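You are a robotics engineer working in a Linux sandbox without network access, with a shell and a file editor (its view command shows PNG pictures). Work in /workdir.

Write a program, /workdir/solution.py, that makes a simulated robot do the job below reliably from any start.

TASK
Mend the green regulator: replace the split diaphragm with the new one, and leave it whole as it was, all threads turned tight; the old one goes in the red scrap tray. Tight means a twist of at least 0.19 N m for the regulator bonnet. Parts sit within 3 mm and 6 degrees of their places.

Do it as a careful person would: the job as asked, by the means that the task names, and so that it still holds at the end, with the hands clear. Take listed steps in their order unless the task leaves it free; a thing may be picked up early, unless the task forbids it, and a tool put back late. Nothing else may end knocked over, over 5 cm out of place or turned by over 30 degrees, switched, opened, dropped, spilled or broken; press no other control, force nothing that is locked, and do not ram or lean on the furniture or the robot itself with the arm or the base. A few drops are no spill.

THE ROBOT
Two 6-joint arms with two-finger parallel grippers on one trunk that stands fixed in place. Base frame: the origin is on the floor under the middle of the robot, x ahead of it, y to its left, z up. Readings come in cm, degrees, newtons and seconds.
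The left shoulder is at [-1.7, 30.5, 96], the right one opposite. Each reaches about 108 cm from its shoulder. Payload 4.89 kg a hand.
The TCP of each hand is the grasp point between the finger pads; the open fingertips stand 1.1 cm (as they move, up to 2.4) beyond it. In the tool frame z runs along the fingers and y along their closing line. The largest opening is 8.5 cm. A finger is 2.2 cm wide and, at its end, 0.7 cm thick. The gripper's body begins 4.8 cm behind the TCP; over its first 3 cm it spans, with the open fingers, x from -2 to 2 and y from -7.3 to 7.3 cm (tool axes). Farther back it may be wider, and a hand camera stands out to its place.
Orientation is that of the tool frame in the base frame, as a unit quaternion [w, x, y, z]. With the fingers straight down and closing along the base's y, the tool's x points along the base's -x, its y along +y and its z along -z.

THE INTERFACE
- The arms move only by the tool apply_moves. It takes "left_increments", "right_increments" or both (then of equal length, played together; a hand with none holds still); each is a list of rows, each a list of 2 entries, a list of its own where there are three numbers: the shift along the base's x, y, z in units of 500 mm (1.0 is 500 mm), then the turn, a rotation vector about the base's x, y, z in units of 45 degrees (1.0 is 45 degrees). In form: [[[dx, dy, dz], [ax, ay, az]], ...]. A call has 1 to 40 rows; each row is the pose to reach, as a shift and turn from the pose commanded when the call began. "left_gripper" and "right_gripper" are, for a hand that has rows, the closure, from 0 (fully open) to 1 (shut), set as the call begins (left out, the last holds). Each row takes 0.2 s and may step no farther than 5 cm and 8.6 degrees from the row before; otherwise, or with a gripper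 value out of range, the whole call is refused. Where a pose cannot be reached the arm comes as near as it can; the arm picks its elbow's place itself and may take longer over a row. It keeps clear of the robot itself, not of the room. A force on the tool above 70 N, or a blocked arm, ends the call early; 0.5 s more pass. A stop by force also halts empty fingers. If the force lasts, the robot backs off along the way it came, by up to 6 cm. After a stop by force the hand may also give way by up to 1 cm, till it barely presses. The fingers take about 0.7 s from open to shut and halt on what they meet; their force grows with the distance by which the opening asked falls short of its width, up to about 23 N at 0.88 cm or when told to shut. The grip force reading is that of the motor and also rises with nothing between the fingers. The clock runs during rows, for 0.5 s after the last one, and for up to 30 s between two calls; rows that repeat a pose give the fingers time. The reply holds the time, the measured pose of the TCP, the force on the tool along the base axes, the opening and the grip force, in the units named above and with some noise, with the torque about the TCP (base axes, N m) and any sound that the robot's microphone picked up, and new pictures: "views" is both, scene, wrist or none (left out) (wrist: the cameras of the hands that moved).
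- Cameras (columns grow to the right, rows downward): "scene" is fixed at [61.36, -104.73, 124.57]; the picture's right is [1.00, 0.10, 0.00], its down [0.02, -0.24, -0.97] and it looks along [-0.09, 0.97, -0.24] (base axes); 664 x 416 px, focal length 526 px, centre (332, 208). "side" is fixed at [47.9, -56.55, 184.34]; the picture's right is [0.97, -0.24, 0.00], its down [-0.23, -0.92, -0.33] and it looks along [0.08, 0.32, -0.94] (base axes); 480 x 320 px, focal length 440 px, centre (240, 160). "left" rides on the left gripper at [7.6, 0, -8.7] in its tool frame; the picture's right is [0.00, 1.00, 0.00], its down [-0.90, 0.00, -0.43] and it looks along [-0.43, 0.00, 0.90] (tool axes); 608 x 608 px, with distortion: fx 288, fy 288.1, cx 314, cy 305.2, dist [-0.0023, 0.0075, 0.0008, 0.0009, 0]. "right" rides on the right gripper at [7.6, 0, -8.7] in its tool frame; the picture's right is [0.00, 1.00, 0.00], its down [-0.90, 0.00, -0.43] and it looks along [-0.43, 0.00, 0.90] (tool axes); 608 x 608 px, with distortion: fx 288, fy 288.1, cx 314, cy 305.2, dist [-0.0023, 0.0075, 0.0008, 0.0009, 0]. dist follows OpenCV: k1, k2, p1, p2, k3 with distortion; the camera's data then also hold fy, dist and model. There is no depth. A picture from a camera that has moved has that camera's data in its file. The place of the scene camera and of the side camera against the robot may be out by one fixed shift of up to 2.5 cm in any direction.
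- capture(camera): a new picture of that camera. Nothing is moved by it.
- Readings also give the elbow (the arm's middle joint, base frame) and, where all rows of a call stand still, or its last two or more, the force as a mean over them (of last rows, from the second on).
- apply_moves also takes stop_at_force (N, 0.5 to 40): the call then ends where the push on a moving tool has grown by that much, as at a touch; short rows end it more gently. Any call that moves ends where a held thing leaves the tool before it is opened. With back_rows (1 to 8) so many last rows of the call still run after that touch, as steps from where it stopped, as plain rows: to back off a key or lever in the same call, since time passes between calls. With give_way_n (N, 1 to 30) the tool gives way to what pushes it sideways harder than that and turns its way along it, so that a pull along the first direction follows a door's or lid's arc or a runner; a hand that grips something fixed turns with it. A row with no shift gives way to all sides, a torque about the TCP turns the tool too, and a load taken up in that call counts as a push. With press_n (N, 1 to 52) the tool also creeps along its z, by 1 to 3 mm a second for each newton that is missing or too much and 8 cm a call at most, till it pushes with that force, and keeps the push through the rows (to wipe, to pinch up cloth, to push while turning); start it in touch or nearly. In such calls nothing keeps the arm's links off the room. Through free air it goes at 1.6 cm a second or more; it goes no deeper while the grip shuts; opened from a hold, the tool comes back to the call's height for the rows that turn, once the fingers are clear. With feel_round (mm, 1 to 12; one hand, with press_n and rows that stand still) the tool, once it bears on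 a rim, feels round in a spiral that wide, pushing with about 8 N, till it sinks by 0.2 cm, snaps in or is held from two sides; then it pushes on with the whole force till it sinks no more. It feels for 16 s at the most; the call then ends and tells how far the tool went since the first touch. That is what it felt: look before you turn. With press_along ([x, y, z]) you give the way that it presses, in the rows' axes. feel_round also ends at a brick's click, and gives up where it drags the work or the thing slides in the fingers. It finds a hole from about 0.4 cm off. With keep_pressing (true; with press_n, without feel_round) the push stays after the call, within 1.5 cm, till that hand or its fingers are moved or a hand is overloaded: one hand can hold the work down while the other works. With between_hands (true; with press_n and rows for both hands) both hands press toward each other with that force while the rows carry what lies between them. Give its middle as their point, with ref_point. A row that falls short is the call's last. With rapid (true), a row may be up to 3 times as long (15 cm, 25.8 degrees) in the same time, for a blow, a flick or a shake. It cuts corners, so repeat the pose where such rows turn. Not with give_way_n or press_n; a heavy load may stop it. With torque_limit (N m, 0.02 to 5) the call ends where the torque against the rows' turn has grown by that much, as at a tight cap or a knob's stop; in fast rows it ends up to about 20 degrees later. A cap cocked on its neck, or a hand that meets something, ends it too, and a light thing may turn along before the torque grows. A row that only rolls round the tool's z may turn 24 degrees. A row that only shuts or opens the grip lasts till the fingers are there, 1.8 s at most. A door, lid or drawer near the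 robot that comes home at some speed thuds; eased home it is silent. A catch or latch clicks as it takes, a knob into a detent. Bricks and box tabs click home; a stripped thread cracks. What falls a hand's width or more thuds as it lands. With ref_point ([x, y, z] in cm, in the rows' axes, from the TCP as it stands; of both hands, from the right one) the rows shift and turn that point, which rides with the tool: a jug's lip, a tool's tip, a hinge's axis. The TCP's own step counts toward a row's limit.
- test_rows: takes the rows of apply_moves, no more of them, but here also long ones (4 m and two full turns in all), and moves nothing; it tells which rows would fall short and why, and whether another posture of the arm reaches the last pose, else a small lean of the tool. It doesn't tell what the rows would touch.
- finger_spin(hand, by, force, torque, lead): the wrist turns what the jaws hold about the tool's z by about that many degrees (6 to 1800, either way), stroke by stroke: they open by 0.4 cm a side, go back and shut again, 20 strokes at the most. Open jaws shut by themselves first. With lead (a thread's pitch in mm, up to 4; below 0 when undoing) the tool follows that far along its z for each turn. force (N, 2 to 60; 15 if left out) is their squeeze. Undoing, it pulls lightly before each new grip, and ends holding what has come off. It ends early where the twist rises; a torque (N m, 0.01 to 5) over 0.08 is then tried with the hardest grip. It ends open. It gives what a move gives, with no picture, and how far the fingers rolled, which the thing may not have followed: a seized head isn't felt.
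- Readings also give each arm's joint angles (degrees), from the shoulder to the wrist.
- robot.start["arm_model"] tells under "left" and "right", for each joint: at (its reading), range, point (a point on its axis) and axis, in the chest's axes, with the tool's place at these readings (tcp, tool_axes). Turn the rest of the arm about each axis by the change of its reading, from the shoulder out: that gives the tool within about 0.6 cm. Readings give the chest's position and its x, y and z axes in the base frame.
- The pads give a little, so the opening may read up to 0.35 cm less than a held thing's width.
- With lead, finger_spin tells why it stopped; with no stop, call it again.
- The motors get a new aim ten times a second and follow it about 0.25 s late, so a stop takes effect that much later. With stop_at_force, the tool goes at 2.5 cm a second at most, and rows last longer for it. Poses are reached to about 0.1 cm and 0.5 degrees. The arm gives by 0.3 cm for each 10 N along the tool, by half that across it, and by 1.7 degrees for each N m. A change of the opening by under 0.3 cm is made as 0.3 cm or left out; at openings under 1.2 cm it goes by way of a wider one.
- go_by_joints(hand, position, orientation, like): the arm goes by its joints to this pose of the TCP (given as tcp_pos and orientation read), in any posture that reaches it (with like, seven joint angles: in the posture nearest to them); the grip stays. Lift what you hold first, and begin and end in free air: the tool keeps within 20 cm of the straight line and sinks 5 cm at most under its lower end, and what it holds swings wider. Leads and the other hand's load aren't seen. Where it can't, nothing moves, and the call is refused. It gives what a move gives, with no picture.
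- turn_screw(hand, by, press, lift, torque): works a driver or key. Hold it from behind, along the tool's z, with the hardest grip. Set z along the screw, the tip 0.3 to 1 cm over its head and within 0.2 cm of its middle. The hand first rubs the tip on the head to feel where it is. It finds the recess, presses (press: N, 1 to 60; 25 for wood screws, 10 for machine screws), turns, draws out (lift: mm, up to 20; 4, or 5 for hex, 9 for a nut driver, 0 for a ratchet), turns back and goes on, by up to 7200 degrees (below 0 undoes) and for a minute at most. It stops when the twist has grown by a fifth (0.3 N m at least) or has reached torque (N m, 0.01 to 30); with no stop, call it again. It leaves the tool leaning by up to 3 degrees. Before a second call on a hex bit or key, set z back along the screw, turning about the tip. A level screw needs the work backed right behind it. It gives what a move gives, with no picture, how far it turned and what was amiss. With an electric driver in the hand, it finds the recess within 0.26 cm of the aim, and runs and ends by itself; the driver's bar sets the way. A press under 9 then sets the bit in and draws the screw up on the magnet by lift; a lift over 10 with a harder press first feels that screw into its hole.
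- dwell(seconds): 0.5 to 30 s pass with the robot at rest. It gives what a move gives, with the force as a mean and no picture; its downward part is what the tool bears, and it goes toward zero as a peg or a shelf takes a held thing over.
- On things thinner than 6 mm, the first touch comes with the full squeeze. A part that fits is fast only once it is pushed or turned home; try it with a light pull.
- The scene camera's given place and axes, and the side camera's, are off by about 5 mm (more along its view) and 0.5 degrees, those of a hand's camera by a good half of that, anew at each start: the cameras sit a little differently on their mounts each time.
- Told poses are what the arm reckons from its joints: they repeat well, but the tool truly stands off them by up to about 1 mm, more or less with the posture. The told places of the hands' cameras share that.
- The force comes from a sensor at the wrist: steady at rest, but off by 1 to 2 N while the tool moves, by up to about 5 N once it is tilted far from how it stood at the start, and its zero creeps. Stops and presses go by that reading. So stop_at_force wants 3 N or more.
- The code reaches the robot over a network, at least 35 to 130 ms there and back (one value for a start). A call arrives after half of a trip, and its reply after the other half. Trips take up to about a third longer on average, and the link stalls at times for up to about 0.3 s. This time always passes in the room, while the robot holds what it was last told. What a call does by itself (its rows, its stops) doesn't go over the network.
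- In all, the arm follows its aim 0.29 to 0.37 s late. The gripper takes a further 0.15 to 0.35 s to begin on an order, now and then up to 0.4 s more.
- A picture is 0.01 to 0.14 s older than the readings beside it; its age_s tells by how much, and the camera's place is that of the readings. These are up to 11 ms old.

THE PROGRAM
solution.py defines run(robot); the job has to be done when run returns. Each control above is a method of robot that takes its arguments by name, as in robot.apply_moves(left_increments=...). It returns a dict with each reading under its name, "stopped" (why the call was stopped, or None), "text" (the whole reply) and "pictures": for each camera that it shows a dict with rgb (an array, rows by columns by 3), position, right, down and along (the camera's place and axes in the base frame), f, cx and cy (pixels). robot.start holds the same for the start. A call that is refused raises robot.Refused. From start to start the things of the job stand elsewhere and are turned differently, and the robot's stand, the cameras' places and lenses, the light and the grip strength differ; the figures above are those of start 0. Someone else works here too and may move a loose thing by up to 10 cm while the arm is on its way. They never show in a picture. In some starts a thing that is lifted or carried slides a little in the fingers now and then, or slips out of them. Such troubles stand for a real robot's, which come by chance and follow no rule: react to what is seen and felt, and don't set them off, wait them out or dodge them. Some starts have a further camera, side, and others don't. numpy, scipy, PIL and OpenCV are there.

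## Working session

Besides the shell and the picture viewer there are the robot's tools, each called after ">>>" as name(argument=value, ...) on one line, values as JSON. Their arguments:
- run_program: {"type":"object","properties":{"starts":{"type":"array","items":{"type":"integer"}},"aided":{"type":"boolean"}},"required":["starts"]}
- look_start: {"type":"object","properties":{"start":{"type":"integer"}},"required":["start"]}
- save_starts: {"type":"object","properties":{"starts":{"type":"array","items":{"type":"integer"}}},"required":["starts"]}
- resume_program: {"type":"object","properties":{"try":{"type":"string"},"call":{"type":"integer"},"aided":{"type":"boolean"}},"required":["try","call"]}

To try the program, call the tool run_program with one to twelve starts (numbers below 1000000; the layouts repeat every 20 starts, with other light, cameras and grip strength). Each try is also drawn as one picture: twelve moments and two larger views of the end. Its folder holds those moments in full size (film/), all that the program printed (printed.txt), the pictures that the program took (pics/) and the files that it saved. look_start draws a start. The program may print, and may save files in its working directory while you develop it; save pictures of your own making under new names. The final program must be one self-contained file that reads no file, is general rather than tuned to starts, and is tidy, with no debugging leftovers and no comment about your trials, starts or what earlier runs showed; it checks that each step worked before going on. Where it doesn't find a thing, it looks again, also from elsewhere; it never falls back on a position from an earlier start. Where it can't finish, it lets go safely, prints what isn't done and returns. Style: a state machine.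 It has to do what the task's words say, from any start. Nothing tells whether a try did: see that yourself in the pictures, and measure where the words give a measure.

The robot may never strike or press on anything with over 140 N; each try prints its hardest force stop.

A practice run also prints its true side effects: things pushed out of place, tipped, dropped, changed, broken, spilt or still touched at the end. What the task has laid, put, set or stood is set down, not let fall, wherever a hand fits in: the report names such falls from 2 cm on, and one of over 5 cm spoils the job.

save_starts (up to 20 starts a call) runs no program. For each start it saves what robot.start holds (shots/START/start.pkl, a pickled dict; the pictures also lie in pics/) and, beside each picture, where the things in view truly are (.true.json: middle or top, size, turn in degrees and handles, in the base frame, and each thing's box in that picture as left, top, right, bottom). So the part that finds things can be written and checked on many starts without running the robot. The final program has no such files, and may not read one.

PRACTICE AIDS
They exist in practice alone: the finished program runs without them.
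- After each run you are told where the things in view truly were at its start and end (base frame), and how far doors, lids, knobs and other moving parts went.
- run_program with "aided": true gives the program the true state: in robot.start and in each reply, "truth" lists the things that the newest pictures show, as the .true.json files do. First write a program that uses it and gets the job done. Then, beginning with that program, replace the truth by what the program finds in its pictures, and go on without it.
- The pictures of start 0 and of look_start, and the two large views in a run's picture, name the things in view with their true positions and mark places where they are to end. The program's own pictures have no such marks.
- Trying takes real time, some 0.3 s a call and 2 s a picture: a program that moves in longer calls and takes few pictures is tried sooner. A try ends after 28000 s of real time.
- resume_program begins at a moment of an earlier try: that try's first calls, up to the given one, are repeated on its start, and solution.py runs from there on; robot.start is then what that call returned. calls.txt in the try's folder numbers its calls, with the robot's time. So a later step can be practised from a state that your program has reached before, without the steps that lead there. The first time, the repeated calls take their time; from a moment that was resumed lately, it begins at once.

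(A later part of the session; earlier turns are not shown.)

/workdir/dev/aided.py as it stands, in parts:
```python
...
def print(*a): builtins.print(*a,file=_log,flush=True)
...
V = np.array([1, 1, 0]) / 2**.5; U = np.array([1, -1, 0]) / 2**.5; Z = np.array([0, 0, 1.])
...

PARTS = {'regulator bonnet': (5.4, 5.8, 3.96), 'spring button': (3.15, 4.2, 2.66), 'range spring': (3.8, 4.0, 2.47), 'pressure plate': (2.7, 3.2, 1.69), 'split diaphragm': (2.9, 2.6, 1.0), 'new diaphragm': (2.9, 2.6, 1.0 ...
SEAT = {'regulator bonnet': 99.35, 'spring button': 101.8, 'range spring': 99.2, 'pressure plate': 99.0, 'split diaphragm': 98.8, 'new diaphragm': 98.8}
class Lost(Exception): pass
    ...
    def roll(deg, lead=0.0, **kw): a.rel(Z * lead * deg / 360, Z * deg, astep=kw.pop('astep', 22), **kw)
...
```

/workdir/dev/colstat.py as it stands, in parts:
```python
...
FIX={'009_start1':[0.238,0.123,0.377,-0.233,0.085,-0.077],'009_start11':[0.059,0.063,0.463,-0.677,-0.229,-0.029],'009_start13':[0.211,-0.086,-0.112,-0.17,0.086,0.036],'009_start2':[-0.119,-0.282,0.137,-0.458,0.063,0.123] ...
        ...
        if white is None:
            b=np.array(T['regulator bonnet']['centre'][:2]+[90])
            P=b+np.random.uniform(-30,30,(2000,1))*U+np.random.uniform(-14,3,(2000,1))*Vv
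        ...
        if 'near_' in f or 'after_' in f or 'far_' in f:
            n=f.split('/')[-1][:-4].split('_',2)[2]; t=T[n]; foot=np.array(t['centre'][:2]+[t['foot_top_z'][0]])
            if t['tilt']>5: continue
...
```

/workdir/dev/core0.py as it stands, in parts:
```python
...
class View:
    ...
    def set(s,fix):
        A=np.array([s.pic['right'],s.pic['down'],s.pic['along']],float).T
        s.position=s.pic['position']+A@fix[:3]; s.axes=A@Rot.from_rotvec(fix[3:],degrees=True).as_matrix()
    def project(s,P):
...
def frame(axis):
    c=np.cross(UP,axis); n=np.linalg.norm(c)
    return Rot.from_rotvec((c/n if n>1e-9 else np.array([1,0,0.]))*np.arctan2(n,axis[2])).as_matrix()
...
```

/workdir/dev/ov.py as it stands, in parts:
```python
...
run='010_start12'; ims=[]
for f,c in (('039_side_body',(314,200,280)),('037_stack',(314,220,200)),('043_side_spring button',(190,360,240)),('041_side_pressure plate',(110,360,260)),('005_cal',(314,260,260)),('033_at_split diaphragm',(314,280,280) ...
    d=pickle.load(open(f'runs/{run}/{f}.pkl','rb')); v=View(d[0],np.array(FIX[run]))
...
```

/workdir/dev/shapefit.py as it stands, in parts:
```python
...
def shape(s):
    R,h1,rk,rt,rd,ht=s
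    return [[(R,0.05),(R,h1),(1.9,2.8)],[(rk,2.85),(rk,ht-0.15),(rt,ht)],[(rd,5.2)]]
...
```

View /workdir/dev/a.png

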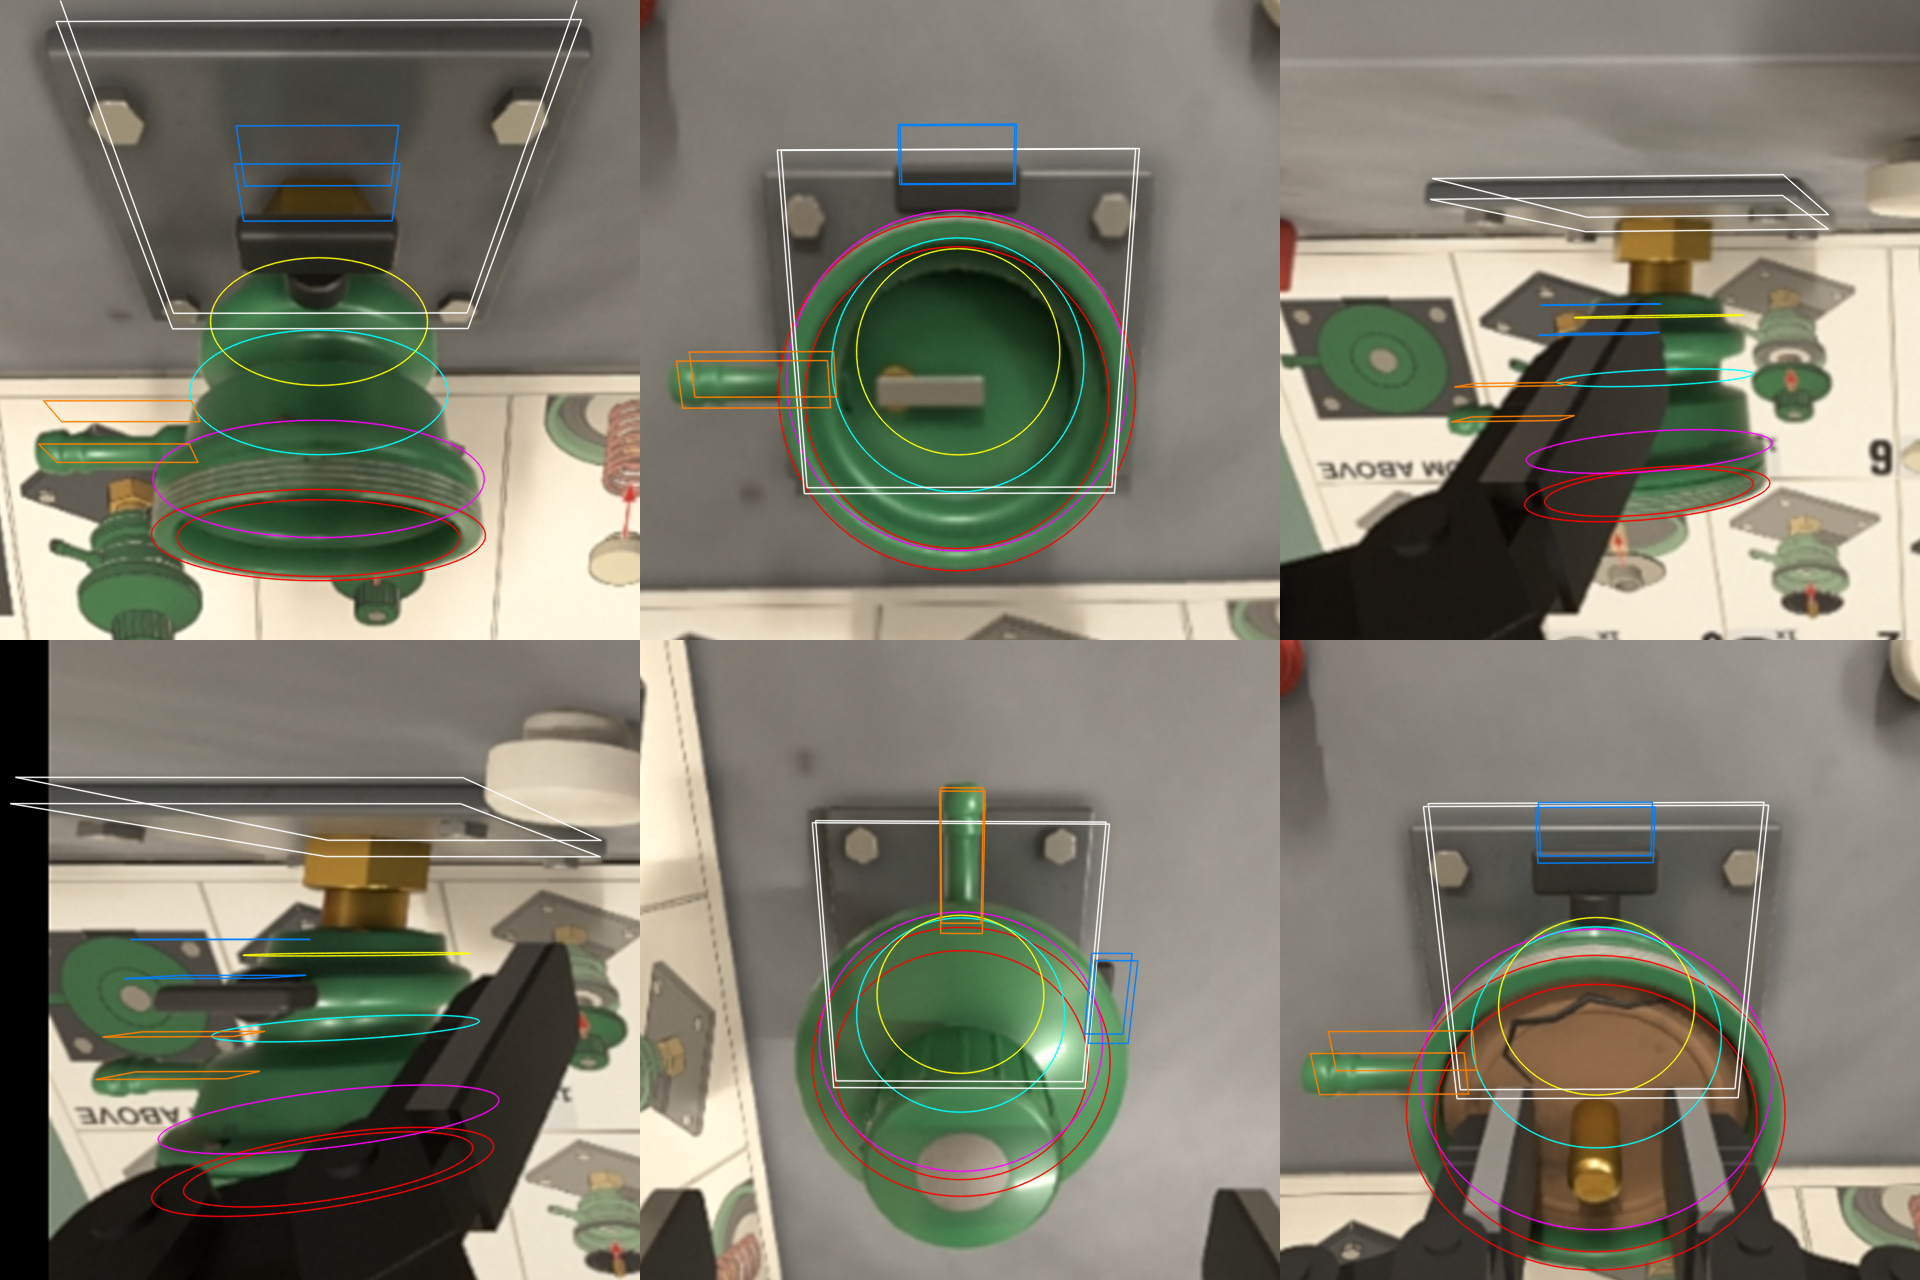

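```bash
cd /workdir && cat > src/a_parts.py <<'E'
"""Replace the split diaphragm of the green regulator.

One arm does the work, guided by the camera on its hand.  It unscrews the bonnet,
parks the inner parts on the bench, lays the old diaphragm in the scrap tray, builds
the regulator up again on the new diaphragm and screws the bonnet tight.

Lengths are in cm, angles in degrees, forces in N and torques in N m.
"""
from collections import Counter
from dataclasses import dataclass, replace
from enum import Enum, auto
from functools import cached_property
from itertools import product

import cv2
import numpy as np
from scipy.ndimage import gaussian_filter1d
from scipy.optimize import least_squares
from scipy.spatial.transform import Rotation

UP = np.array([0.0, 0.0, 1.0])
LEVEL = np.array([1.0, 1.0, 0.0])


class Trouble(Exception):
    """The job cannot go on."""


class Dropped(Exception):
    """The part is no longer between the fingers."""


# ------------------------------------------------------------------ geometry

def heading(angle):
    return np.array([np.cos(np.radians(angle)), np.sin(np.radians(angle)), 0.0])


def bearing(vector):
    return float(np.degrees(np.arctan2(vector[1], vector[0])))


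def wrapped(angle):
    return (angle + 180) % 360 - 180


def length(vector):
    return np.linalg.norm(vector, axis=-1)


def level_axes(angle):
    """Axes, as columns, that are turned by this angle about the vertical."""
    return np.column_stack([heading(angle), heading(angle + 90), UP])


def lattice(*ticks):
    return np.stack(np.meshgrid(*ticks, indexing='ij'), axis=-1)


def rings(profile, count=60):
    """Points on the circles (radius, height) round the z axis."""
    angles = np.linspace(0, 2 * np.pi, count, endpoint=False)
    return np.concatenate([np.column_stack([r * np.cos(angles), r * np.sin(angles), np.full(count, h)])
                           for r, h in profile])


def gap_beyond(*excess):
    """Signed distance to a solid, from how far a point lies beyond each pair of its faces."""
    return np.sqrt(sum(np.maximum(e, 0) ** 2 for e in excess)) + np.minimum(np.maximum.reduce(excess), 0)


def gap_to_box(points, middle, half):
    return gap_beyond(*(np.abs(points - middle) - half).T)


def gap_to_tube(points, inner, outer, low, high):
    radial, height = np.hypot(points[:, 0], points[:, 1]), points[:, 2]
    across = np.maximum(radial - outer, inner - radial) if inner else radial - outer
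    return gap_beyond(across, np.maximum(height - high, low - height))


@dataclass(frozen=True, eq=False)
class Pose:
    """Where a round part is: the middle of its underside and the way its axis points."""
    foot: np.ndarray
    axis: np.ndarray = None

    def __post_init__(self):
        object.__setattr__(self, 'axis', UP if self.axis is None else self.axis / length(self.axis))

    @property
    def tilt(self):
        return float(np.degrees(np.arccos(np.clip(self.axis[2], -1, 1))))

    @cached_property
    def axes(self):
        hinge = heading(bearing(self.axis) + 90)
        return Rotation.from_rotvec(hinge * self.tilt, degrees=True).as_matrix()

    def at(self, height):
        return self.foot + height * self.axis

    def place(self, points):
        return self.foot + points @ self.axes.T


@dataclass(frozen=True, eq=False)
class Stance:
    """A pose of the hand.  The fingers close along a level line.

    At no tilt they point down and the camera looks along the yaw; a tilt swings the
    fingertips towards the yaw and brings the camera lower.
    """
    position: np.ndarray
    yaw: float
    tilt: float = 0.0

    @cached_property
    def axes(self):
        return Rotation.from_euler('ZY', [self.yaw, 180 - self.tilt], degrees=True).as_matrix()

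    def shifted(self, shift):
        return replace(self, position=self.position + shift)

    def backed(self, distance):
        return self.shifted(-distance * self.axes[:, 2])

    def at_height(self, z):
        return replace(self, position=self.position * LEVEL + z * UP)

    def place(self, points):
        return self.position + points @ self.axes.T

    def carry(self, hold):
        """The pose of a part that has the pose `hold` in the tool's frame."""
        return Pose(self.place(hold.foot), self.axes @ hold.axis)

    def hold_of(self, pose):
        return Pose((pose.foot - self.position) @ self.axes, pose.axis @ self.axes)

    def way_to(self, goal, step=3.5, turn=7.0):
        """Evenly spaced stances up to the goal, without this one."""
        shift, yaw, tilt = goal.position - self.position, goal.yaw - self.yaw, goal.tilt - self.tilt
        count = int(np.ceil(max(length(shift) / step, np.hypot(yaw, tilt) / turn, 1)))
        return [Stance(self.position + f * shift, self.yaw + f * yaw, self.tilt + f * tilt)
                for f in np.arange(1, count + 1) / count]


# ------------------------------------------------------------------ the parts

@dataclass(frozen=True, eq=False)
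class Part:
    """A round part of the regulator.  Its own heights count from its foot."""
    name: str
    pieces: tuple       # convex pieces from the foot up: (colour, ((radius, height), ...))
    seat: float         # height of its foot over the bench when it is in its place
    entry: float        # the same, where it begins to enter that place
    width: float        # thickness where it is gripped
    waist: float        # height of the middle of the gripped stretch
    tips: float         # height that the fingertips go down to

    @cached_property
    def profile(self):
        return np.array([circle for _, circles in self.pieces for circle in circles])

    @cached_property
    def radius(self):
        return self.profile[:, 0].max()

    @cached_property
    def height(self):
        return self.profile[:, 1].max()

    @cached_property
    def colour(self):
        return self.pieces[0][0]

    @cached_property
    def piece_points(self):
        return [rings(circles) for _, circles in self.pieces]

    @cached_property
    def skin(self):
        return rings(self.profile, 16)

    def middle(self, pose):
        return pose.at(self.height / 2)

    def top(self, pose):
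        return pose.place(self.skin)[:, 2].max()

    def bottom(self, pose):
        return pose.place(self.skin)[:, 2].min()

    def gap(self, pose, points):
        """Distance of points from the part, each piece taken as the cone frustum that it spans."""
        local = (points - pose.foot) @ pose.axes
        gaps = []
        for _, circles in self.pieces:
            radii, heights = np.array(circles).T
            gaps.append(gap_to_tube(local, 0, np.interp(local[:, 2], heights, radii), heights[0], heights[-1]))
        return np.min(gaps, axis=0)


def diaphragm(name, colour):
    return Part(name, ((colour, ((3.12, 0.0), (3.12, 0.2))),
                       ('brass', ((0.5, 0.2), (0.5, 2.3), (0.42, 2.4)))),
                seat=8.8, entry=9.6, width=1.0, waist=1.4, tips=0.5)


OLD = diaphragm('split diaphragm', 'brown')
NEW = diaphragm('new diaphragm', 'black')
PLATE = Part('pressure plate', (('metal', ((2.2, 0.0), (2.2, 0.2))),
                                ('steel', ((0.85, 0.2), (0.85, 1.4)))),
             seat=9.0, entry=11.2, width=1.69, waist=0.9, tips=0.4)
SPRING = Part('range spring', (('red', ((1.22, 0.1), (1.22, 3.2))),),
              seat=9.2, entry=11.2, width=2.47, waist=2.2, tips=1.2)
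BUTTON = Part('spring button', (('cream', ((0.75, 0.0), (0.85, 0.7))),
                                ('cream', ((1.33, 0.7), (1.33, 1.5), (1.25, 1.6)))),
              seat=11.8, entry=12.5, width=2.66, waist=1.15, tips=0.6)
BONNET = Part('bonnet', (('green', ((4.15, 0.05), (4.15, 0.85), (1.9, 2.8))),
                         ('green', ((1.98, 2.8), (1.98, 5.0), (1.86, 5.15))),
                         ('neutral', ((0.9, 5.2),))),
              seat=8.9, entry=13.4, width=3.93, waist=4.1, tips=3.15)

AS_FOUND = (OLD, PLATE, SPRING, BUTTON, BONNET)
MENDED = (NEW, PLATE, SPRING, BUTTON, BONNET)

THREAD_PITCH = 0.15
THREAD_LENGTH = 0.45
TIGHT = 0.29            # the twist that the bonnet is turned to; the job asks for at least 0.19


# ------------------------------------------------------------------ the hand

FULL_OPENING = 8.5
PAD_HALF_WIDTH = 1.1


def fingertip(opening):
    """How far the fingertips stand beyond the tool point."""
    return float(np.interp(opening, (1.7, 2.9, 4.25, 5.9, 8.5), (2.41, 2.34, 2.21, 1.9, 1.1)))


def finger_blocks(opening):
    """Corners, in the tool's frame, of convex blocks that enclose the fingers and their links."""
    face, tip = opening / 2, fingertip(opening)
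    pad = product((-1.1, 1.1), (face, face + 0.7), (tip, tip - 3.8))
    back = product((-1.2, 1.2), (face + 0.3, face + 1.5), (tip - 0.6, tip - 4.5))
    links = [*product((-2, 2), (face - 0.1, face + 3.4), (tip - 4.2,)), *product((-2, 2), (0, 7.3), (-8,))]
    blocks = [np.array(list(block)) for block in (pad, back, links)]
    return blocks + [block * (1, -1, 1) for block in blocks]


def hand_points(opening):
    """Points over the outside of the hand, in the tool's frame; all but the fingers with a margin."""
    face, tip = opening / 2, fingertip(opening)
    half = [*product((-1.1, 0, 1.1), (face, face + 0.7), (tip,)),
            *product((-1.2, 0, 1.2), (face, face + 0.75, face + 1.5), tip - np.array([0.6, 1.6, 2.6, 3.6]))]
    for outer, z in np.linspace((face + 3.7, tip - 4.4), (7.6, -9.8), 5):
        half += product((-2.3, 0, 2.3), np.linspace(0, outer, 5), (min(z, -2.3),))
    half += product((-5.9, -4.3, -2.7), (0.8, 2.4), (-8.0, -10.5, -13.0))
    half += product((4.5, 6.0, 7.5, 9.0, 10.6), (0.6, 1.8), (-8.0, -10.2, -12.6))
    wrist = rings([(4.3, -10), (4.3, -13), (4.5, -16)] + [(7.0, -z) for z in (20, 24, 28, 32)], 14)
    return np.concatenate([half, np.array(half) * (1, -1, 1), wrist])
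E
cat > src/b_vision.py <<'E'


# ------------------------------------------------------------------ seeing

# Bounds on log(red / green), log(blue / green) and log brightness, the bench being grey of brightness 1.
COLOURS = {
    'bench': ((-0.10, -0.05, -0.55), (0.05, 0.08, 0.30)),
    'paper': ((-0.10, -0.20, 0.32), (0.12, 0.06, 2.00)),
    'green': ((-2.00, -1.00, -2.00), (-0.27, -0.17, 1.00)),
    'red': ((0.38, -0.60, -2.00), (2.00, 0.15, 1.00)),
    'brass': ((0.04, -2.00, -1.50), (0.45, -0.40, 1.00)),
    'brown': ((0.11, -0.46, -1.20), (0.38, -0.18, 0.30)),
    'black': ((-0.14, -0.14, -2.50), (0.14, 0.14, -0.45)),
    'cream': ((-0.10, -0.22, 0.15), (0.12, 0.05, 2.00)),
    'metal': ((-0.08, -0.24, -0.70), (0.14, -0.04, 0.40)),
    'steel': ((-0.10, -0.26, -1.20), (0.16, 0.02, 1.00)),
    'neutral': ((-0.18, -0.30, -0.80), (0.20, 0.12, 1.00)),
}
COLOUR_FRINGE = (0.06, 0.06, 0.2)
SURE = 0.6              # share of its outline that a picture has to bear out for a part to count as seen


def likeness(rgb, colour):
    """From 0 to 1, how well pixels match a named colour."""
    red, green, blue = np.moveaxis(np.log(rgb + 0.05), -1, 0)
    traits = (red - green, blue - green, (red + green + blue) / 3)
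    result = 1.0
    for trait, low, high, fringe in zip(traits, *COLOURS[colour], COLOUR_FRINGE):
        result = result * np.clip(np.minimum(trait - low, high - trait) / fringe + 0.5, 0, 1)
    return result


class View:
    """A picture and the camera that took it."""

    def __init__(self, picture, mount_error=(0,) * 6):
        self.picture = picture
        self.rgb = picture['rgb'].astype(np.float32) / 128
        self.size = np.array(self.rgb.shape[1::-1])
        self.hidden = np.zeros(self.rgb.shape[:2], np.uint8)
        self.remount(mount_error)

    def remount(self, error):
        """Correct the told place of the camera by a shift and a turn in its own axes."""
        told = np.column_stack([self.picture[name] for name in ('right', 'down', 'along')])
        self.position = self.picture['position'] + told @ error[:3]
        self.axes = told @ Rotation.from_rotvec(error[3:], degrees=True).as_matrix()

    def depth(self, points):
        return np.maximum((points - self.position) @ self.axes[:, 2], 0.01)

    def project(self, points):
        lens = self.picture
        x, y = np.moveaxis((points - self.position) @ self.axes[:, :2], -1, 0) / self.depth(points)
        k1, k2, p1, p2, k3 = lens.get('dist', (0,) * 5)
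        r2 = np.minimum(x * x + y * y, 4)
        gain = 1 + r2 * (k1 + r2 * (k2 + r2 * k3))
        x, y = x * gain + 2 * p1 * x * y + p2 * (r2 + 2 * x * x), y * gain + 2 * p2 * x * y + p1 * (r2 + 2 * y * y)
        return np.stack([lens['f'] * x + lens['cx'], lens.get('fy', lens['f']) * y + lens['cy']], axis=-1)

    def hide(self, points):
        """Leave out of account what lies behind the convex solid with these corners."""
        hull = cv2.convexHull(np.clip(np.round(self.project(points)), -5000, 5000).astype(np.int32))
        cv2.fillConvexPoly(self.hidden, hull, 1)
        cv2.polylines(self.hidden, [hull], True, 1, 5)

    def shows(self, pixels):
        inside = np.clip(pixels, 2, self.size - 3)
        column, row = np.moveaxis(np.round(inside).astype(int), -1, 0)
        return (inside == pixels).all(axis=-1) & (self.hidden[row, column] == 0)

    def sample(self, pixels):
        grid = pixels.reshape(len(pixels), -1, 2).astype(np.float32)
        rgb = cv2.remap(self.rgb, grid, None, cv2.INTER_LINEAR, borderMode=cv2.BORDER_REPLICATE)
        return rgb.reshape(pixels.shape[:-1] + (3,))

    def balance(self, bench_points):
        """Scale the colours so that the bench is grey of brightness 1."""
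        pixels = self.project(bench_points)
        pixels = pixels[self.shows(pixels)]
        if len(pixels) >= 20:
            self.rgb /= np.maximum(np.median(self.sample(pixels), axis=0), 0.1)


def colour_map(views, points, colour):
    """Mean likeness at a grid of points over the views that show each, and whether any does."""
    total, count = 0.0, 0
    for view in views:
        pixels = view.project(points)
        shown = view.shows(pixels)
        total, count = total + shown * likeness(view.sample(pixels), colour), count + shown
    return total / np.maximum(count, 1), count > 0


def blobs(views, points, colour, radius, count):
    """The points that all views together show best as the middle of a blob of this colour and size."""
    votes = np.zeros(len(points))
    for view in views:
        table = cv2.integral((likeness(view.rgb, colour) * (view.hidden == 0)).astype(np.float32), sdepth=cv2.CV_64F)
        pixels = view.project(points)
        shown = view.shows(pixels)
        pixels, size = pixels[shown], view.picture['f'] * radius / view.depth(points[shown])[:, None]
        sums, areas = [], []
        for scale in (0.65, 1.3, 1.9):
            left, top = np.clip(np.round(pixels - scale * size), 0, view.size).astype(int).T
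            right, bottom = np.clip(np.round(pixels + scale * size) + 1, 0, view.size).astype(int).T
            sums.append(table[bottom, right] - table[top, right] - table[bottom, left] + table[top, left])
            areas.append((right - left) * (bottom - top))
        votes[shown] += sums[0] / areas[0] - (sums[2] - sums[1]) / np.maximum(areas[2] - areas[1], 1)
    found = []
    while len(found) < count and len(votes) and votes.max() > 0.15:
        found.append(points[votes.argmax()])
        votes[length(points - found[-1]) < 1.5 * radius] = 0
    return found


def outline(view, part, pose):
    """Points along the outline of each piece of a part that its other pieces leave in sight.

    Gives the points, the outward normals in the picture, and the piece that each belongs to.
    """
    hulls = []
    for local in part.piece_points:
        points = pose.place(local)
        pixels = view.project(points)
        order = cv2.convexHull(pixels.astype(np.float32), returnPoints=False)[:, 0]
        points, pixels = points[order], pixels[order]
        sides = np.roll(pixels, -1, axis=0) - pixels
        lengths = np.maximum(length(sides), 1e-6)
        normals = sides[:, ::-1] * (1, -1) / lengths[:, None]
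        run = np.concatenate([[0], np.cumsum(lengths)])
        stations = np.linspace(0, run[-1], int(np.clip(run[-1] / 3, 16, 72)), endpoint=False)
        side = np.searchsorted(run, stations, 'right') - 1
        share = ((stations - run[side]) / lengths[side])[:, None]
        samples = points[side] * (1 - share) + np.roll(points, -1, axis=0)[side] * share
        hulls.append((samples, normals[side], normals, (normals * pixels).sum(axis=1)))
    eye = (view.position - pose.foot) @ pose.axis
    result = []
    for i, (samples, normals, _, _) in enumerate(hulls):
        pixels, clear = view.project(samples), np.ones(len(samples), bool)
        for k, (_, _, walls, offsets) in enumerate(hulls):
            in_front = (eye > part.pieces[max(i, k)][1][0][1]) == (k > i)
            if k != i and (in_front or part.pieces[k][0] == part.pieces[i][0]):
                clear &= (pixels @ walls.T - offsets).max(axis=1) > 1.5
        result.append((samples[clear], normals[clear], np.full(clear.sum(), i)))
    return [np.concatenate(column) for column in zip(*result)]


@dataclass
class Edges:
    """What a picture shows along the outline of a part."""
    points: np.ndarray      # on the outline
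    normals: np.ndarray     # outward, in the picture
    offsets: np.ndarray     # of the edge found, in pixels along the normal
    merits: np.ndarray      # from 0 to 1: how sharp that edge is and how right the colour inside it
    in_sight: float         # share of the outline that nothing hides


def find_edges(view, part, pose, reach, scene=None):
    """Look for the part's edges up to `reach` pixels from where this pose puts them."""
    points, normals, owners = outline(view, part, pose)
    pixels = view.project(points)
    seen = view.shows(pixels)
    if scene is not None and seen.any():
        seen[seen] = scene.in_sight(points[seen], view.position, part)
    if seen.sum() < 6:
        return Edges(np.zeros((0, 3)), np.zeros((0, 2)), np.zeros(0), np.zeros(0), 0.0)
    points, normals, owners, pixels = points[seen], normals[seen], owners[seen], pixels[seen]
    steps = np.arange(-reach - 3, reach + 3.1, 0.5)
    lines = pixels[:, None] + steps[:, None] * normals[:, None]
    along = (normals[:, ::-1] * (1, -1))[:, None]
    rgb = (view.sample(lines - along) + view.sample(lines) + view.sample(lines + along)) / 3
    slope = 2 * length(gaussian_filter1d(rgb, 1.5, axis=1, order=1))
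    match = np.zeros(slope.shape)
    for i, (colour, _) in enumerate(part.pieces):
        match[owners == i] = likeness(rgb[owners == i], colour)
    inside = np.maximum(np.roll(match, 3, axis=1), np.roll(match, 6, axis=1))
    crest = (slope >= np.roll(slope, 1, axis=1)) & (slope > np.roll(slope, -1, axis=1))
    merit = inside * np.clip(slope / 0.03 - 0.5, 0, 1) * crest * (np.abs(steps) <= reach) * view.shows(lines)
    appeal = merit * np.sqrt(slope) * (1 - 0.5 * np.roll(match, -5, axis=1)) * np.exp(-(steps / reach) ** 2)
    rows, best = np.arange(len(points)), np.clip(appeal.argmax(axis=1), 1, len(steps) - 2)
    before, peak, after = (slope[rows, best + k] for k in (-1, 0, 1))
    offsets = steps[best] + np.clip(0.25 * (before - after) / np.minimum(before - 2 * peak + after, -1e-9), -0.5, 0.5)
    return Edges(points, normals, offsets, merit[rows, best], float(seen.mean()))


@dataclass
class Sighting:
    pose: Pose
    score: float            # share of the outline in sight that the pictures bear out
    in_sight: float

    @property
    def sure(self):
        return self.score >= SURE


def freedom(shifts, turns=()):
    """The ways a pose may vary, each as long as the variation to be expected."""
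    return np.array([[*shift, 0, 0, 0] for shift in shifts] + [[0, 0, 0, *np.radians(turn)] for turn in turns])


SLIDING = freedom(np.diag([1.0, 1.0, 0])[:2])
SHIFTING = freedom(np.eye(3))
TUMBLING = freedom(np.eye(3), 25 * np.eye(3))


def fit(views, part, pose, ways, scene=None, reaches=(7, 5, 3, 2)):
    """Move a pose in the given ways till the part's outline lies on the edges in the pictures."""
    spent = np.zeros(len(ways) + 1)
    for reach in reaches:
        pivot, slopes, offsets, merits = pose.at(part.waist), [], [], []
        for view in views:
            edges = find_edges(view, part, pose, reach, scene)
            motions = ways[:, None, :3] + np.cross(ways[:, None, 3:], edges.points - pivot)
            flow = (view.project(edges.points + 0.01 * motions) - view.project(edges.points)) / 0.01
            swelling = np.full(len(edges.points), 0.3)      # blur makes a part look a little larger or smaller
            slopes.append(np.column_stack([*(flow * edges.normals).sum(axis=-1), swelling]))
            offsets.append(edges.offsets - 0.3 * spent[-1])
            merits.append(edges.merits)
        slopes, offsets, merits = np.concatenate(slopes), np.concatenate(offsets), np.concatenate(merits)
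        if merits.sum() < 4:
            return Sighting(pose, 0.0, len(merits) and edges.in_sight)
        step = np.zeros(len(spent))
        for tolerance in (reach, reach / 2, reach / 4, reach / 4):
            weights = merits / (1 + ((offsets - slopes @ step) / tolerance) ** 2) * 100 / len(merits)
            step = np.linalg.solve(slopes.T * weights @ slopes + np.eye(len(spent)), slopes.T * weights @ offsets - spent)
        spent += step
        shift, turn = np.split(step[:-1] @ ways, 2)
        axis = Rotation.from_rotvec(turn).apply(pose.axis)
        pose = Pose(pivot + shift - part.waist * axis, axis)
    found = [find_edges(view, part, pose, 3, scene) for view in views]
    in_sight = float(np.mean([edges.in_sight for edges in found]))
    agreement = np.concatenate([edges.merits * np.exp(-(edges.offsets / 1.5) ** 2) for edges in found])
    return Sighting(pose, float(agreement.mean()) if in_sight > 0.25 else 0.0, in_sight)


def best_fit(views, part, guesses, ways, scene=None):
    """Fit from several guesses, and go on with the most promising."""
    rough = [fit(views, part, guess, ways, scene, reaches=(9, 5)) for guess in guesses]
    rough.sort(key=lambda sighting: -sighting.score)
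    fine = [fit(views, part, sighting.pose, ways, scene) for sighting in rough[:4]]
    return max(fine, key=lambda sighting: sighting.score, default=Sighting(None, 0.0, 0.0))


def calibrate(views, bonnet_foot):
    """The hand camera's mount error and the bonnet's place, from views of it from several sides."""
    unknowns = np.concatenate([np.zeros(6), bonnet_foot])
    for reach in (12, 8, 5, 3, 2):
        foot = unknowns[6:]
        found = [find_edges(view, BONNET, Pose(foot), reach) for view in views]
        targets = [view.project(e.points) + e.offsets[:, None] * e.normals for view, e in zip(views, found)]

        def misfit(trial):
            terms = [trial[:6] / 0.3]
            for view, edges, target in zip(views, found, targets):
                view.remount(trial[:6])
                errors = view.project(edges.points + trial[6:] - foot) - target
                terms.append((errors * edges.normals).sum(axis=1) * edges.merits)
            return np.concatenate(terms)

        unknowns = least_squares(misfit, unknowns, loss='cauchy', f_scale=max(reach / 6, 0.4), max_nfev=12).x
        misfit(unknowns)
    return unknowns[:6], unknowns[6:]
E
cat > src/c_scene.py <<'E'


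# ------------------------------------------------------------------ the bench and what stands on it

class Scene:
    """What is known of the bench.  Its frame has the regulator's axis at bench level as its
    origin, x along the regulator's nozzle and y towards the back."""

    CELL = 0.4
    BODY_TUBES = ((0, 1.5, 0, 3.2), (0, 2.8, 3.2, 6), (0, 3.2, 6, 8.3), (0, 3.75, 8.3, 8.7), (3.22, 3.75, 8.3, 9.6))
    BODY_BOXES = (((0, 0, 0.3), (5.4, 4.5, 0.3)), ((4.8, 0, 7.3), (1.85, 0.55, 0.55)),
                  ((0, -3.6, 5.1), (1.5, 1.2, 0.5)),
                  *(((x, y, 0.7), (0.6, 0.6, 0.3)) for x in (-4.2, 4.2) for y in (-3.3, 3.3)))
    TRAY_HALF = np.array([7.0, 6.0])
    TRAY_WALL, TRAY_FLOOR, TRAY_RIM = 0.5, 0.4, 3.0
    LEAFLET_HALF_WIDTH, LEAFLET_TOP, LEAFLET_DEPTH, LEAFLET_LEAN = 21.5, 27.0, 20.0, 20.0

    def __init__(self, origin, angle):
        self.origin, self.axes, self.back = origin, level_axes(angle), angle + 90
        self.grid = self.place(lattice(np.arange(-44, 44, self.CELL), np.arange(-26, 34, self.CELL), [0.0])[:, :, 0])
        self.bench_points = self.place(lattice(np.arange(-25, 25.0), np.arange(-12, 2.0), [0.0]).reshape(-1, 3))
        self.on_bench = np.ones(self.grid.shape[:2], bool)
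        self.to_edge = None
        self.tray = None            # middle at bench level and axes
        self.leaflet = None         # middle of its front foot line and axes
        self.poses = {part: self.seat(part) for part in AS_FOUND}

    def place(self, points):
        return self.origin + np.asarray(points, float) @ self.axes.T

    def seat(self, part):
        return Pose(self.origin + part.seat * UP)

    # ---- mapping

    def map_bench(self, views):
        """Find the extent of the bench top."""
        grey, seen = colour_map(views, self.grid, 'bench')
        bare = ((cv2.blur(grey, (3, 3)) > 0.5) & seen).astype(np.uint8)
        bare = cv2.morphologyEx(bare, cv2.MORPH_OPEN, np.ones((7, 7), np.uint8))
        count, labels = cv2.connectedComponents(bare)
        near = length(self.grid - self.origin) < 20
        patches = [k for k in range(1, count) if (near & (labels == k)).sum() * self.CELL ** 2 > 60]
        if not patches:
            return False
        bare = np.isin(labels, patches).astype(np.uint8)
        top = cv2.fillConvexPoly(np.zeros_like(bare), cv2.convexHull(cv2.findNonZero(bare)), 1)
        self.on_bench = top > 0
        self.to_edge = self.CELL * cv2.distanceTransform(np.pad(top, 1), cv2.DIST_L2, 5)[1:-1, 1:-1]
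        self.bench_points = self.grid[::3, ::3][bare[::3, ::3] > 0]
        return True

    def map_leaflet(self, views):
        """Find the line along which the leaflet stands on the bench."""
        paper, _ = colour_map(views, self.grid, 'paper')
        grey, _ = colour_map(views, self.grid, 'bench')
        onset = paper * np.roll(paper, -1, axis=1) * np.roll(grey, 3, axis=1) * (np.roll(paper, 1, axis=1) < 0.5)
        points = self.grid[(onset > 0.3) & ((self.grid - self.origin) @ self.axes[:, 1] > 0)]
        best = np.zeros((0, 3))
        for angle in self.back + np.arange(-30, 30.1, 1.0):
            depths = points @ heading(angle)
            together = np.abs(depths[:, None] - depths) < self.CELL
            if len(points) and together.sum(axis=1).max() > len(best):
                best = points[together[together.sum(axis=1).argmax()]]
        if len(best) * self.CELL > 12:
            along = np.linalg.svd(best - best.mean(axis=0), full_matrices=False)[2][0]
            axes = level_axes(bearing(along * np.sign(along @ self.axes[:, 0])))
            ends = np.percentile((best - best.mean(axis=0)) @ axes[:, 0], (1, 99))
            spare = max(2 * self.LEAFLET_HALF_WIDTH - np.ptp(ends), 0)
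            self.leaflet = best.mean(axis=0) + ends.mean() * axes[:, 0], axes, np.ptp(ends) / 2 + spare + 0.5

    def find_tray(self, views):
        """Look for the tray's red rectangle at the height of its rim; tell whether it was seen."""
        red, seen = colour_map(views, self.grid + self.TRAY_RIM * UP, 'red')
        evidence = ((2 * red - 1) * seen).astype(np.float32)
        ticks = np.arange(-28, 29) * self.CELL
        best = 0.55, None
        for angle in np.arange(-90, 90, 3.0):
            beyond = (np.abs(lattice(ticks, ticks) @ level_axes(angle)[:2, :2]) - self.TRAY_HALF).max(axis=-1)
            inside, around = (beyond < 0) & (beyond > -2), (beyond >= 0) & (beyond < 1.6)
            kernel = (inside / inside.sum() - around / around.sum()) / 2
            response = cv2.filter2D(evidence, -1, kernel, borderType=cv2.BORDER_CONSTANT)
            if response.max() > best[0]:
                middle = self.grid.reshape(-1, 3)[response.argmax()]
                best = response.max(), (middle, self.axes @ level_axes(angle))
        self.tray = best[1] or self.tray
        return best[1] is not None

    # ---- room

    def gap(self, points, skip=()):
        """Distance of points from all that stands on the bench, but for the parts to skip."""
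        local = (points - self.origin) @ self.axes
        gaps = [gap_to_tube(local, *tube) for tube in self.BODY_TUBES]
        gaps += [gap_to_box(local, *box) for box in self.BODY_BOXES]
        gaps += [part.gap(pose, points) for part, pose in self.poses.items() if part not in skip]
        if self.tray:
            wall = np.abs(self.tray_depth(points) - self.TRAY_WALL / 2) - self.TRAY_WALL / 2
            gaps.append(gap_beyond(wall, local[:, 2] - self.TRAY_RIM))
        if self.leaflet:
            middle, axes, half_width = self.leaflet
            along, behind, height = ((points - middle) @ axes).T
            lean = np.radians(self.LEAFLET_LEAN)
            gaps.append(gap_beyond(np.abs(along) - half_width, height * np.sin(lean) - behind * np.cos(lean),
                                   height - self.LEAFLET_TOP, behind - self.LEAFLET_DEPTH))
        return np.min(gaps, axis=0)

    def tray_depth(self, points):
        """How far points lie within the tray's outline, seen from above."""
        middle, axes = self.tray
        return -gap_beyond(*(np.abs((points - middle) @ axes[:, :2]) - self.TRAY_HALF).T)

    def in_sight(self, points, eye, part):
        """Which points of a part nothing else hides from the eye."""
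        steps = np.array([0.25, 0.45, 0.65, 0.9, 1.3, 1.8, 2.4, 3.1, 4, 5, 6.2, 7.6, 9.2, 11])
        rays = (eye - points) / length(eye - points)[:, None]
        probes = points[:, None] + steps[:, None] * rays[:, None]
        beneath = [other for other in self.poses if other.seat < part.seat and self.seated(other)]
        gaps = self.gap(probes.reshape(-1, 3), skip=[part, *beneath])
        return gaps.reshape(len(points), -1).min(axis=1) > 0.03

    # ---- where the parts are

    def on_regulator(self, part):
        if part not in self.poses:
            return False
        offset = part.middle(self.poses[part]) - self.origin
        return length(offset[:2]) < 4.5 and offset[2] > 7

    def seated(self, part):
        if part not in self.poses:
            return False
        offset = self.poses[part].foot - self.seat(part).foot
        rise = 0.25 + THREAD_LENGTH * (part is BONNET)
        return length(offset[:2]) < 0.25 and -0.25 < offset[2] < rise and self.poses[part].tilt < 5

    def in_tray(self, part):
        if part not in self.poses or not self.tray:
            return False
        pose = self.poses[part]
        low = part.bottom(pose) < self.origin[2] + self.TRAY_FLOOR + 0.5
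        return low and self.tray_depth(pose.place(part.skin)).min() > 0
E
cat > dev/off.py <<'E'
import sys,glob,pickle,time,os; sys.path.insert(0,'/workdir/dev')
exec(''.join(open('/workdir/src/'+f).read() for f in ('a_parts.py','b_vision.py','c_scene.py')))
from colstat import FIX
np.set_printoptions(precision=2,suppress=True,linewidth=200)
BY={'regulator bonnet':BONNET,'spring button':BUTTON,'range spring':SPRING,'pressure plate':PLATE,'split diaphragm':OLD,'new diaphragm':NEW}
OPEN={'regulator bonnet':5.8,'spring button':4.2,'range spring':4.0,'pressure plate':3.2,'split diaphragm':2.6,'new diaphragm':2.6}
CT=np.array([[0,1,0],[-.9025,0,-.4307],[-.4307,0,.9025]]).T
def load(f,fix=np.zeros(6),opening=8.5):
    p,_,T,h=pickle.load(open(f,'rb')); v=View(p,np.array(fix))
    A=np.column_stack([p[n] for n in ('right','down','along')])@CT.T
    pos=p['position']-A@([7.65,0,-8.77] if h=='left' else [7.67,0.03,-8.63])
    st=Stance(pos,bearing(A[:,1])-90,np.degrees(np.arctan2(A[:,2]@heading(bearing(A[:,1])-90),-A[2,2])))
    for b in finger_blocks(opening): v.hide(st.place(b))
    return v,st,T
def tpose(t): return Pose(np.array(t['centre'][:2]+[t['foot_top_z'][0]]))
def draw(v,part,pose,scene=None,S=300,w=None,txt=''):
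    c=v.project(part.middle(pose)); w=w or 3.2*part.radius*v.picture['f']/v.depth(part.middle(pose))+20
    M=np.float32([[S/w,0,S/2-c[0]*S/w],[0,S/w,S/2-c[1]*S/w]])
    im=v.picture['rgb'][:,:,::-1].copy(); im[v.hidden>0,0]=120
    im=cv2.warpAffine(im,M,(S,S),flags=cv2.INTER_CUBIC)
    e=find_edges(v,part,pose,3,scene); px=v.project(e.points)
    for p,n,o,m in zip(px,e.normals,e.offsets,e.merits):
        a=np.int32((M[:,:2]@p+M[:,2])*16); b=np.int32((M[:,:2]@(p+o*n)+M[:,2])*16)
        cv2.circle(im,tuple(a),20,(0,int(255*m),255-int(255*m)),-1,cv2.LINE_AA,4)
        if m>0.2: cv2.line(im,tuple(a),tuple(b),(255,0,255),1,cv2.LINE_AA,4)
    cv2.putText(im,txt,(3,14),0,0.45,(0,255,255),1); return im
def sheet(ims,n,f='/workdir/dev/a.png'):
    ims=ims+[ims[0]*0]*(-len(ims)%n); cv2.imwrite(f,np.vstack([np.hstack(ims[i:i+n]) for i in range(0,len(ims),n)]))
def setup(run):
    fs=sorted(glob.glob(f'/workdir/runs/{run}/*survey.pkl'))[:3]+sorted(glob.glob(f'/workdir/runs/{run}/*cal.pkl'))
    D=[load(f) for f in fs]; V=[d[0] for d in D]; T=D[0][2]; true=tpose(T['regulator bonnet']).foot
    fix,foot=calibrate(V,true+[.3,-.4,.3])
    dz=true[2]-foot[2]; A=np.column_stack([V[0].picture[n] for n in ('right','down','along')])
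    fix[:3]+=A.T@UP*dz; foot[2]+=dz
    for v in V: v.remount(fix)
    sc=Scene(foot-BONNET.seat*UP,-45)
    for v in V: v.balance(sc.bench_points)
    return sc,fix,V,T,true,dz
E
cat > dev/t1.py <<'E'
from off import *
ims=[]
for run in FIX:
    t=time.time(); sc,fix,V,T,true,dz=setup(run); t1=time.time()
    ok=sc.map_bench(V[:3]); sc.map_leaflet(V[:3]); t2=time.time(); tr=sc.find_tray(V[:3]); t3=time.time()
    L=T['regulator leaflet']; la=level_axes(L['yaw']); lf=np.array(L['centre'])-la[:,1]*L['size'][1]/2
    print(run,fix,sc.origin-true,'dz %.2f'%dz,'score %.2f'%fit(V,BONNET,sc.seat(BONNET),SHIFTING).score,'| tray',tr,(sc.tray[0]-T['red scrap tray']['centre'])[:2],wrapped(2*(bearing(sc.tray[1][:,0])-T['red scrap tray']['yaw']))/2,'| leaf',((sc.leaflet[0]-lf)@la)[:2],round(bearing(sc.leaflet[1][:,0])-L['yaw'],1),round(sc.leaflet[2],1),np.round([t1-t,t2-t1,t3-t2],1))
    v=V[0]; im=np.uint8(np.clip(v.sample(v.project(sc.grid))*128,0,255))[:,:,::-1].copy()
    g,_=colour_map(V[:3],sc.grid,'bench'); im[g>.5,0]=255; im[(sc.to_edge>0)&(sc.to_edge<.5)]=(0,255,255)
    gp=sc.gap(sc.grid.reshape(-1,3)+.3*UP).reshape(g.shape); im[np.abs(gp)<.25]=(255,0,255)
    ims.append(cv2.resize(np.rot90(im).copy(),None,fx=2,fy=2))
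sheet(ims,4)
E
cd dev && python3 t1.py
```

```text
009_start1 [ 0.25  0.13  0.41 -0.21  0.05 -0.07] [ 0.02 -0.06 -8.9 ] dz -0.45 score 0.86 | tray True [-0.56  0.25] 0.0 | leaf [-0.17  0.42] 0.4 22.4 [0.5 0.1 0.2]
009_start11 [ 0.07  0.07  0.49 -0.63 -0.24 -0.02] [ 0.01  0.04 -8.9 ] dz 1.57 score 0.89 | tray True [-0.35  0.32] -1.0 | leaf [-0.15  0.49] -0.2 22.4 [0.4 0.  0.1]Traceback (most recent call last):
  File "/workdir/dev/t1.py", line 7, in <module>
    print(run,fix,sc.origin-true,'dz %.2f'%dz,'score %.2f'%fit(V,BONNET,sc.seat(BONNET),SHIFTING).score,'| tray',tr,(sc.tray[0]-T['red scrap tray']['centre'])[:2],wrapped(2*(bearing(sc.tray[1][:,0])-T['red scrap tray']['yaw']))/2,'| leaf',((sc.leaflet[0]-lf)@la)[:2],round(bearing(sc.leaflet[1][:,0])-L['yaw'],1),round(sc.leaflet[2],1),np.round([t1-t,t2-t1,t3-t2],1))
                                                                                                                                                                                                                                                 ~~~~~~~~~~^^^
TypeError: 'NoneType' object is not subscriptable
```

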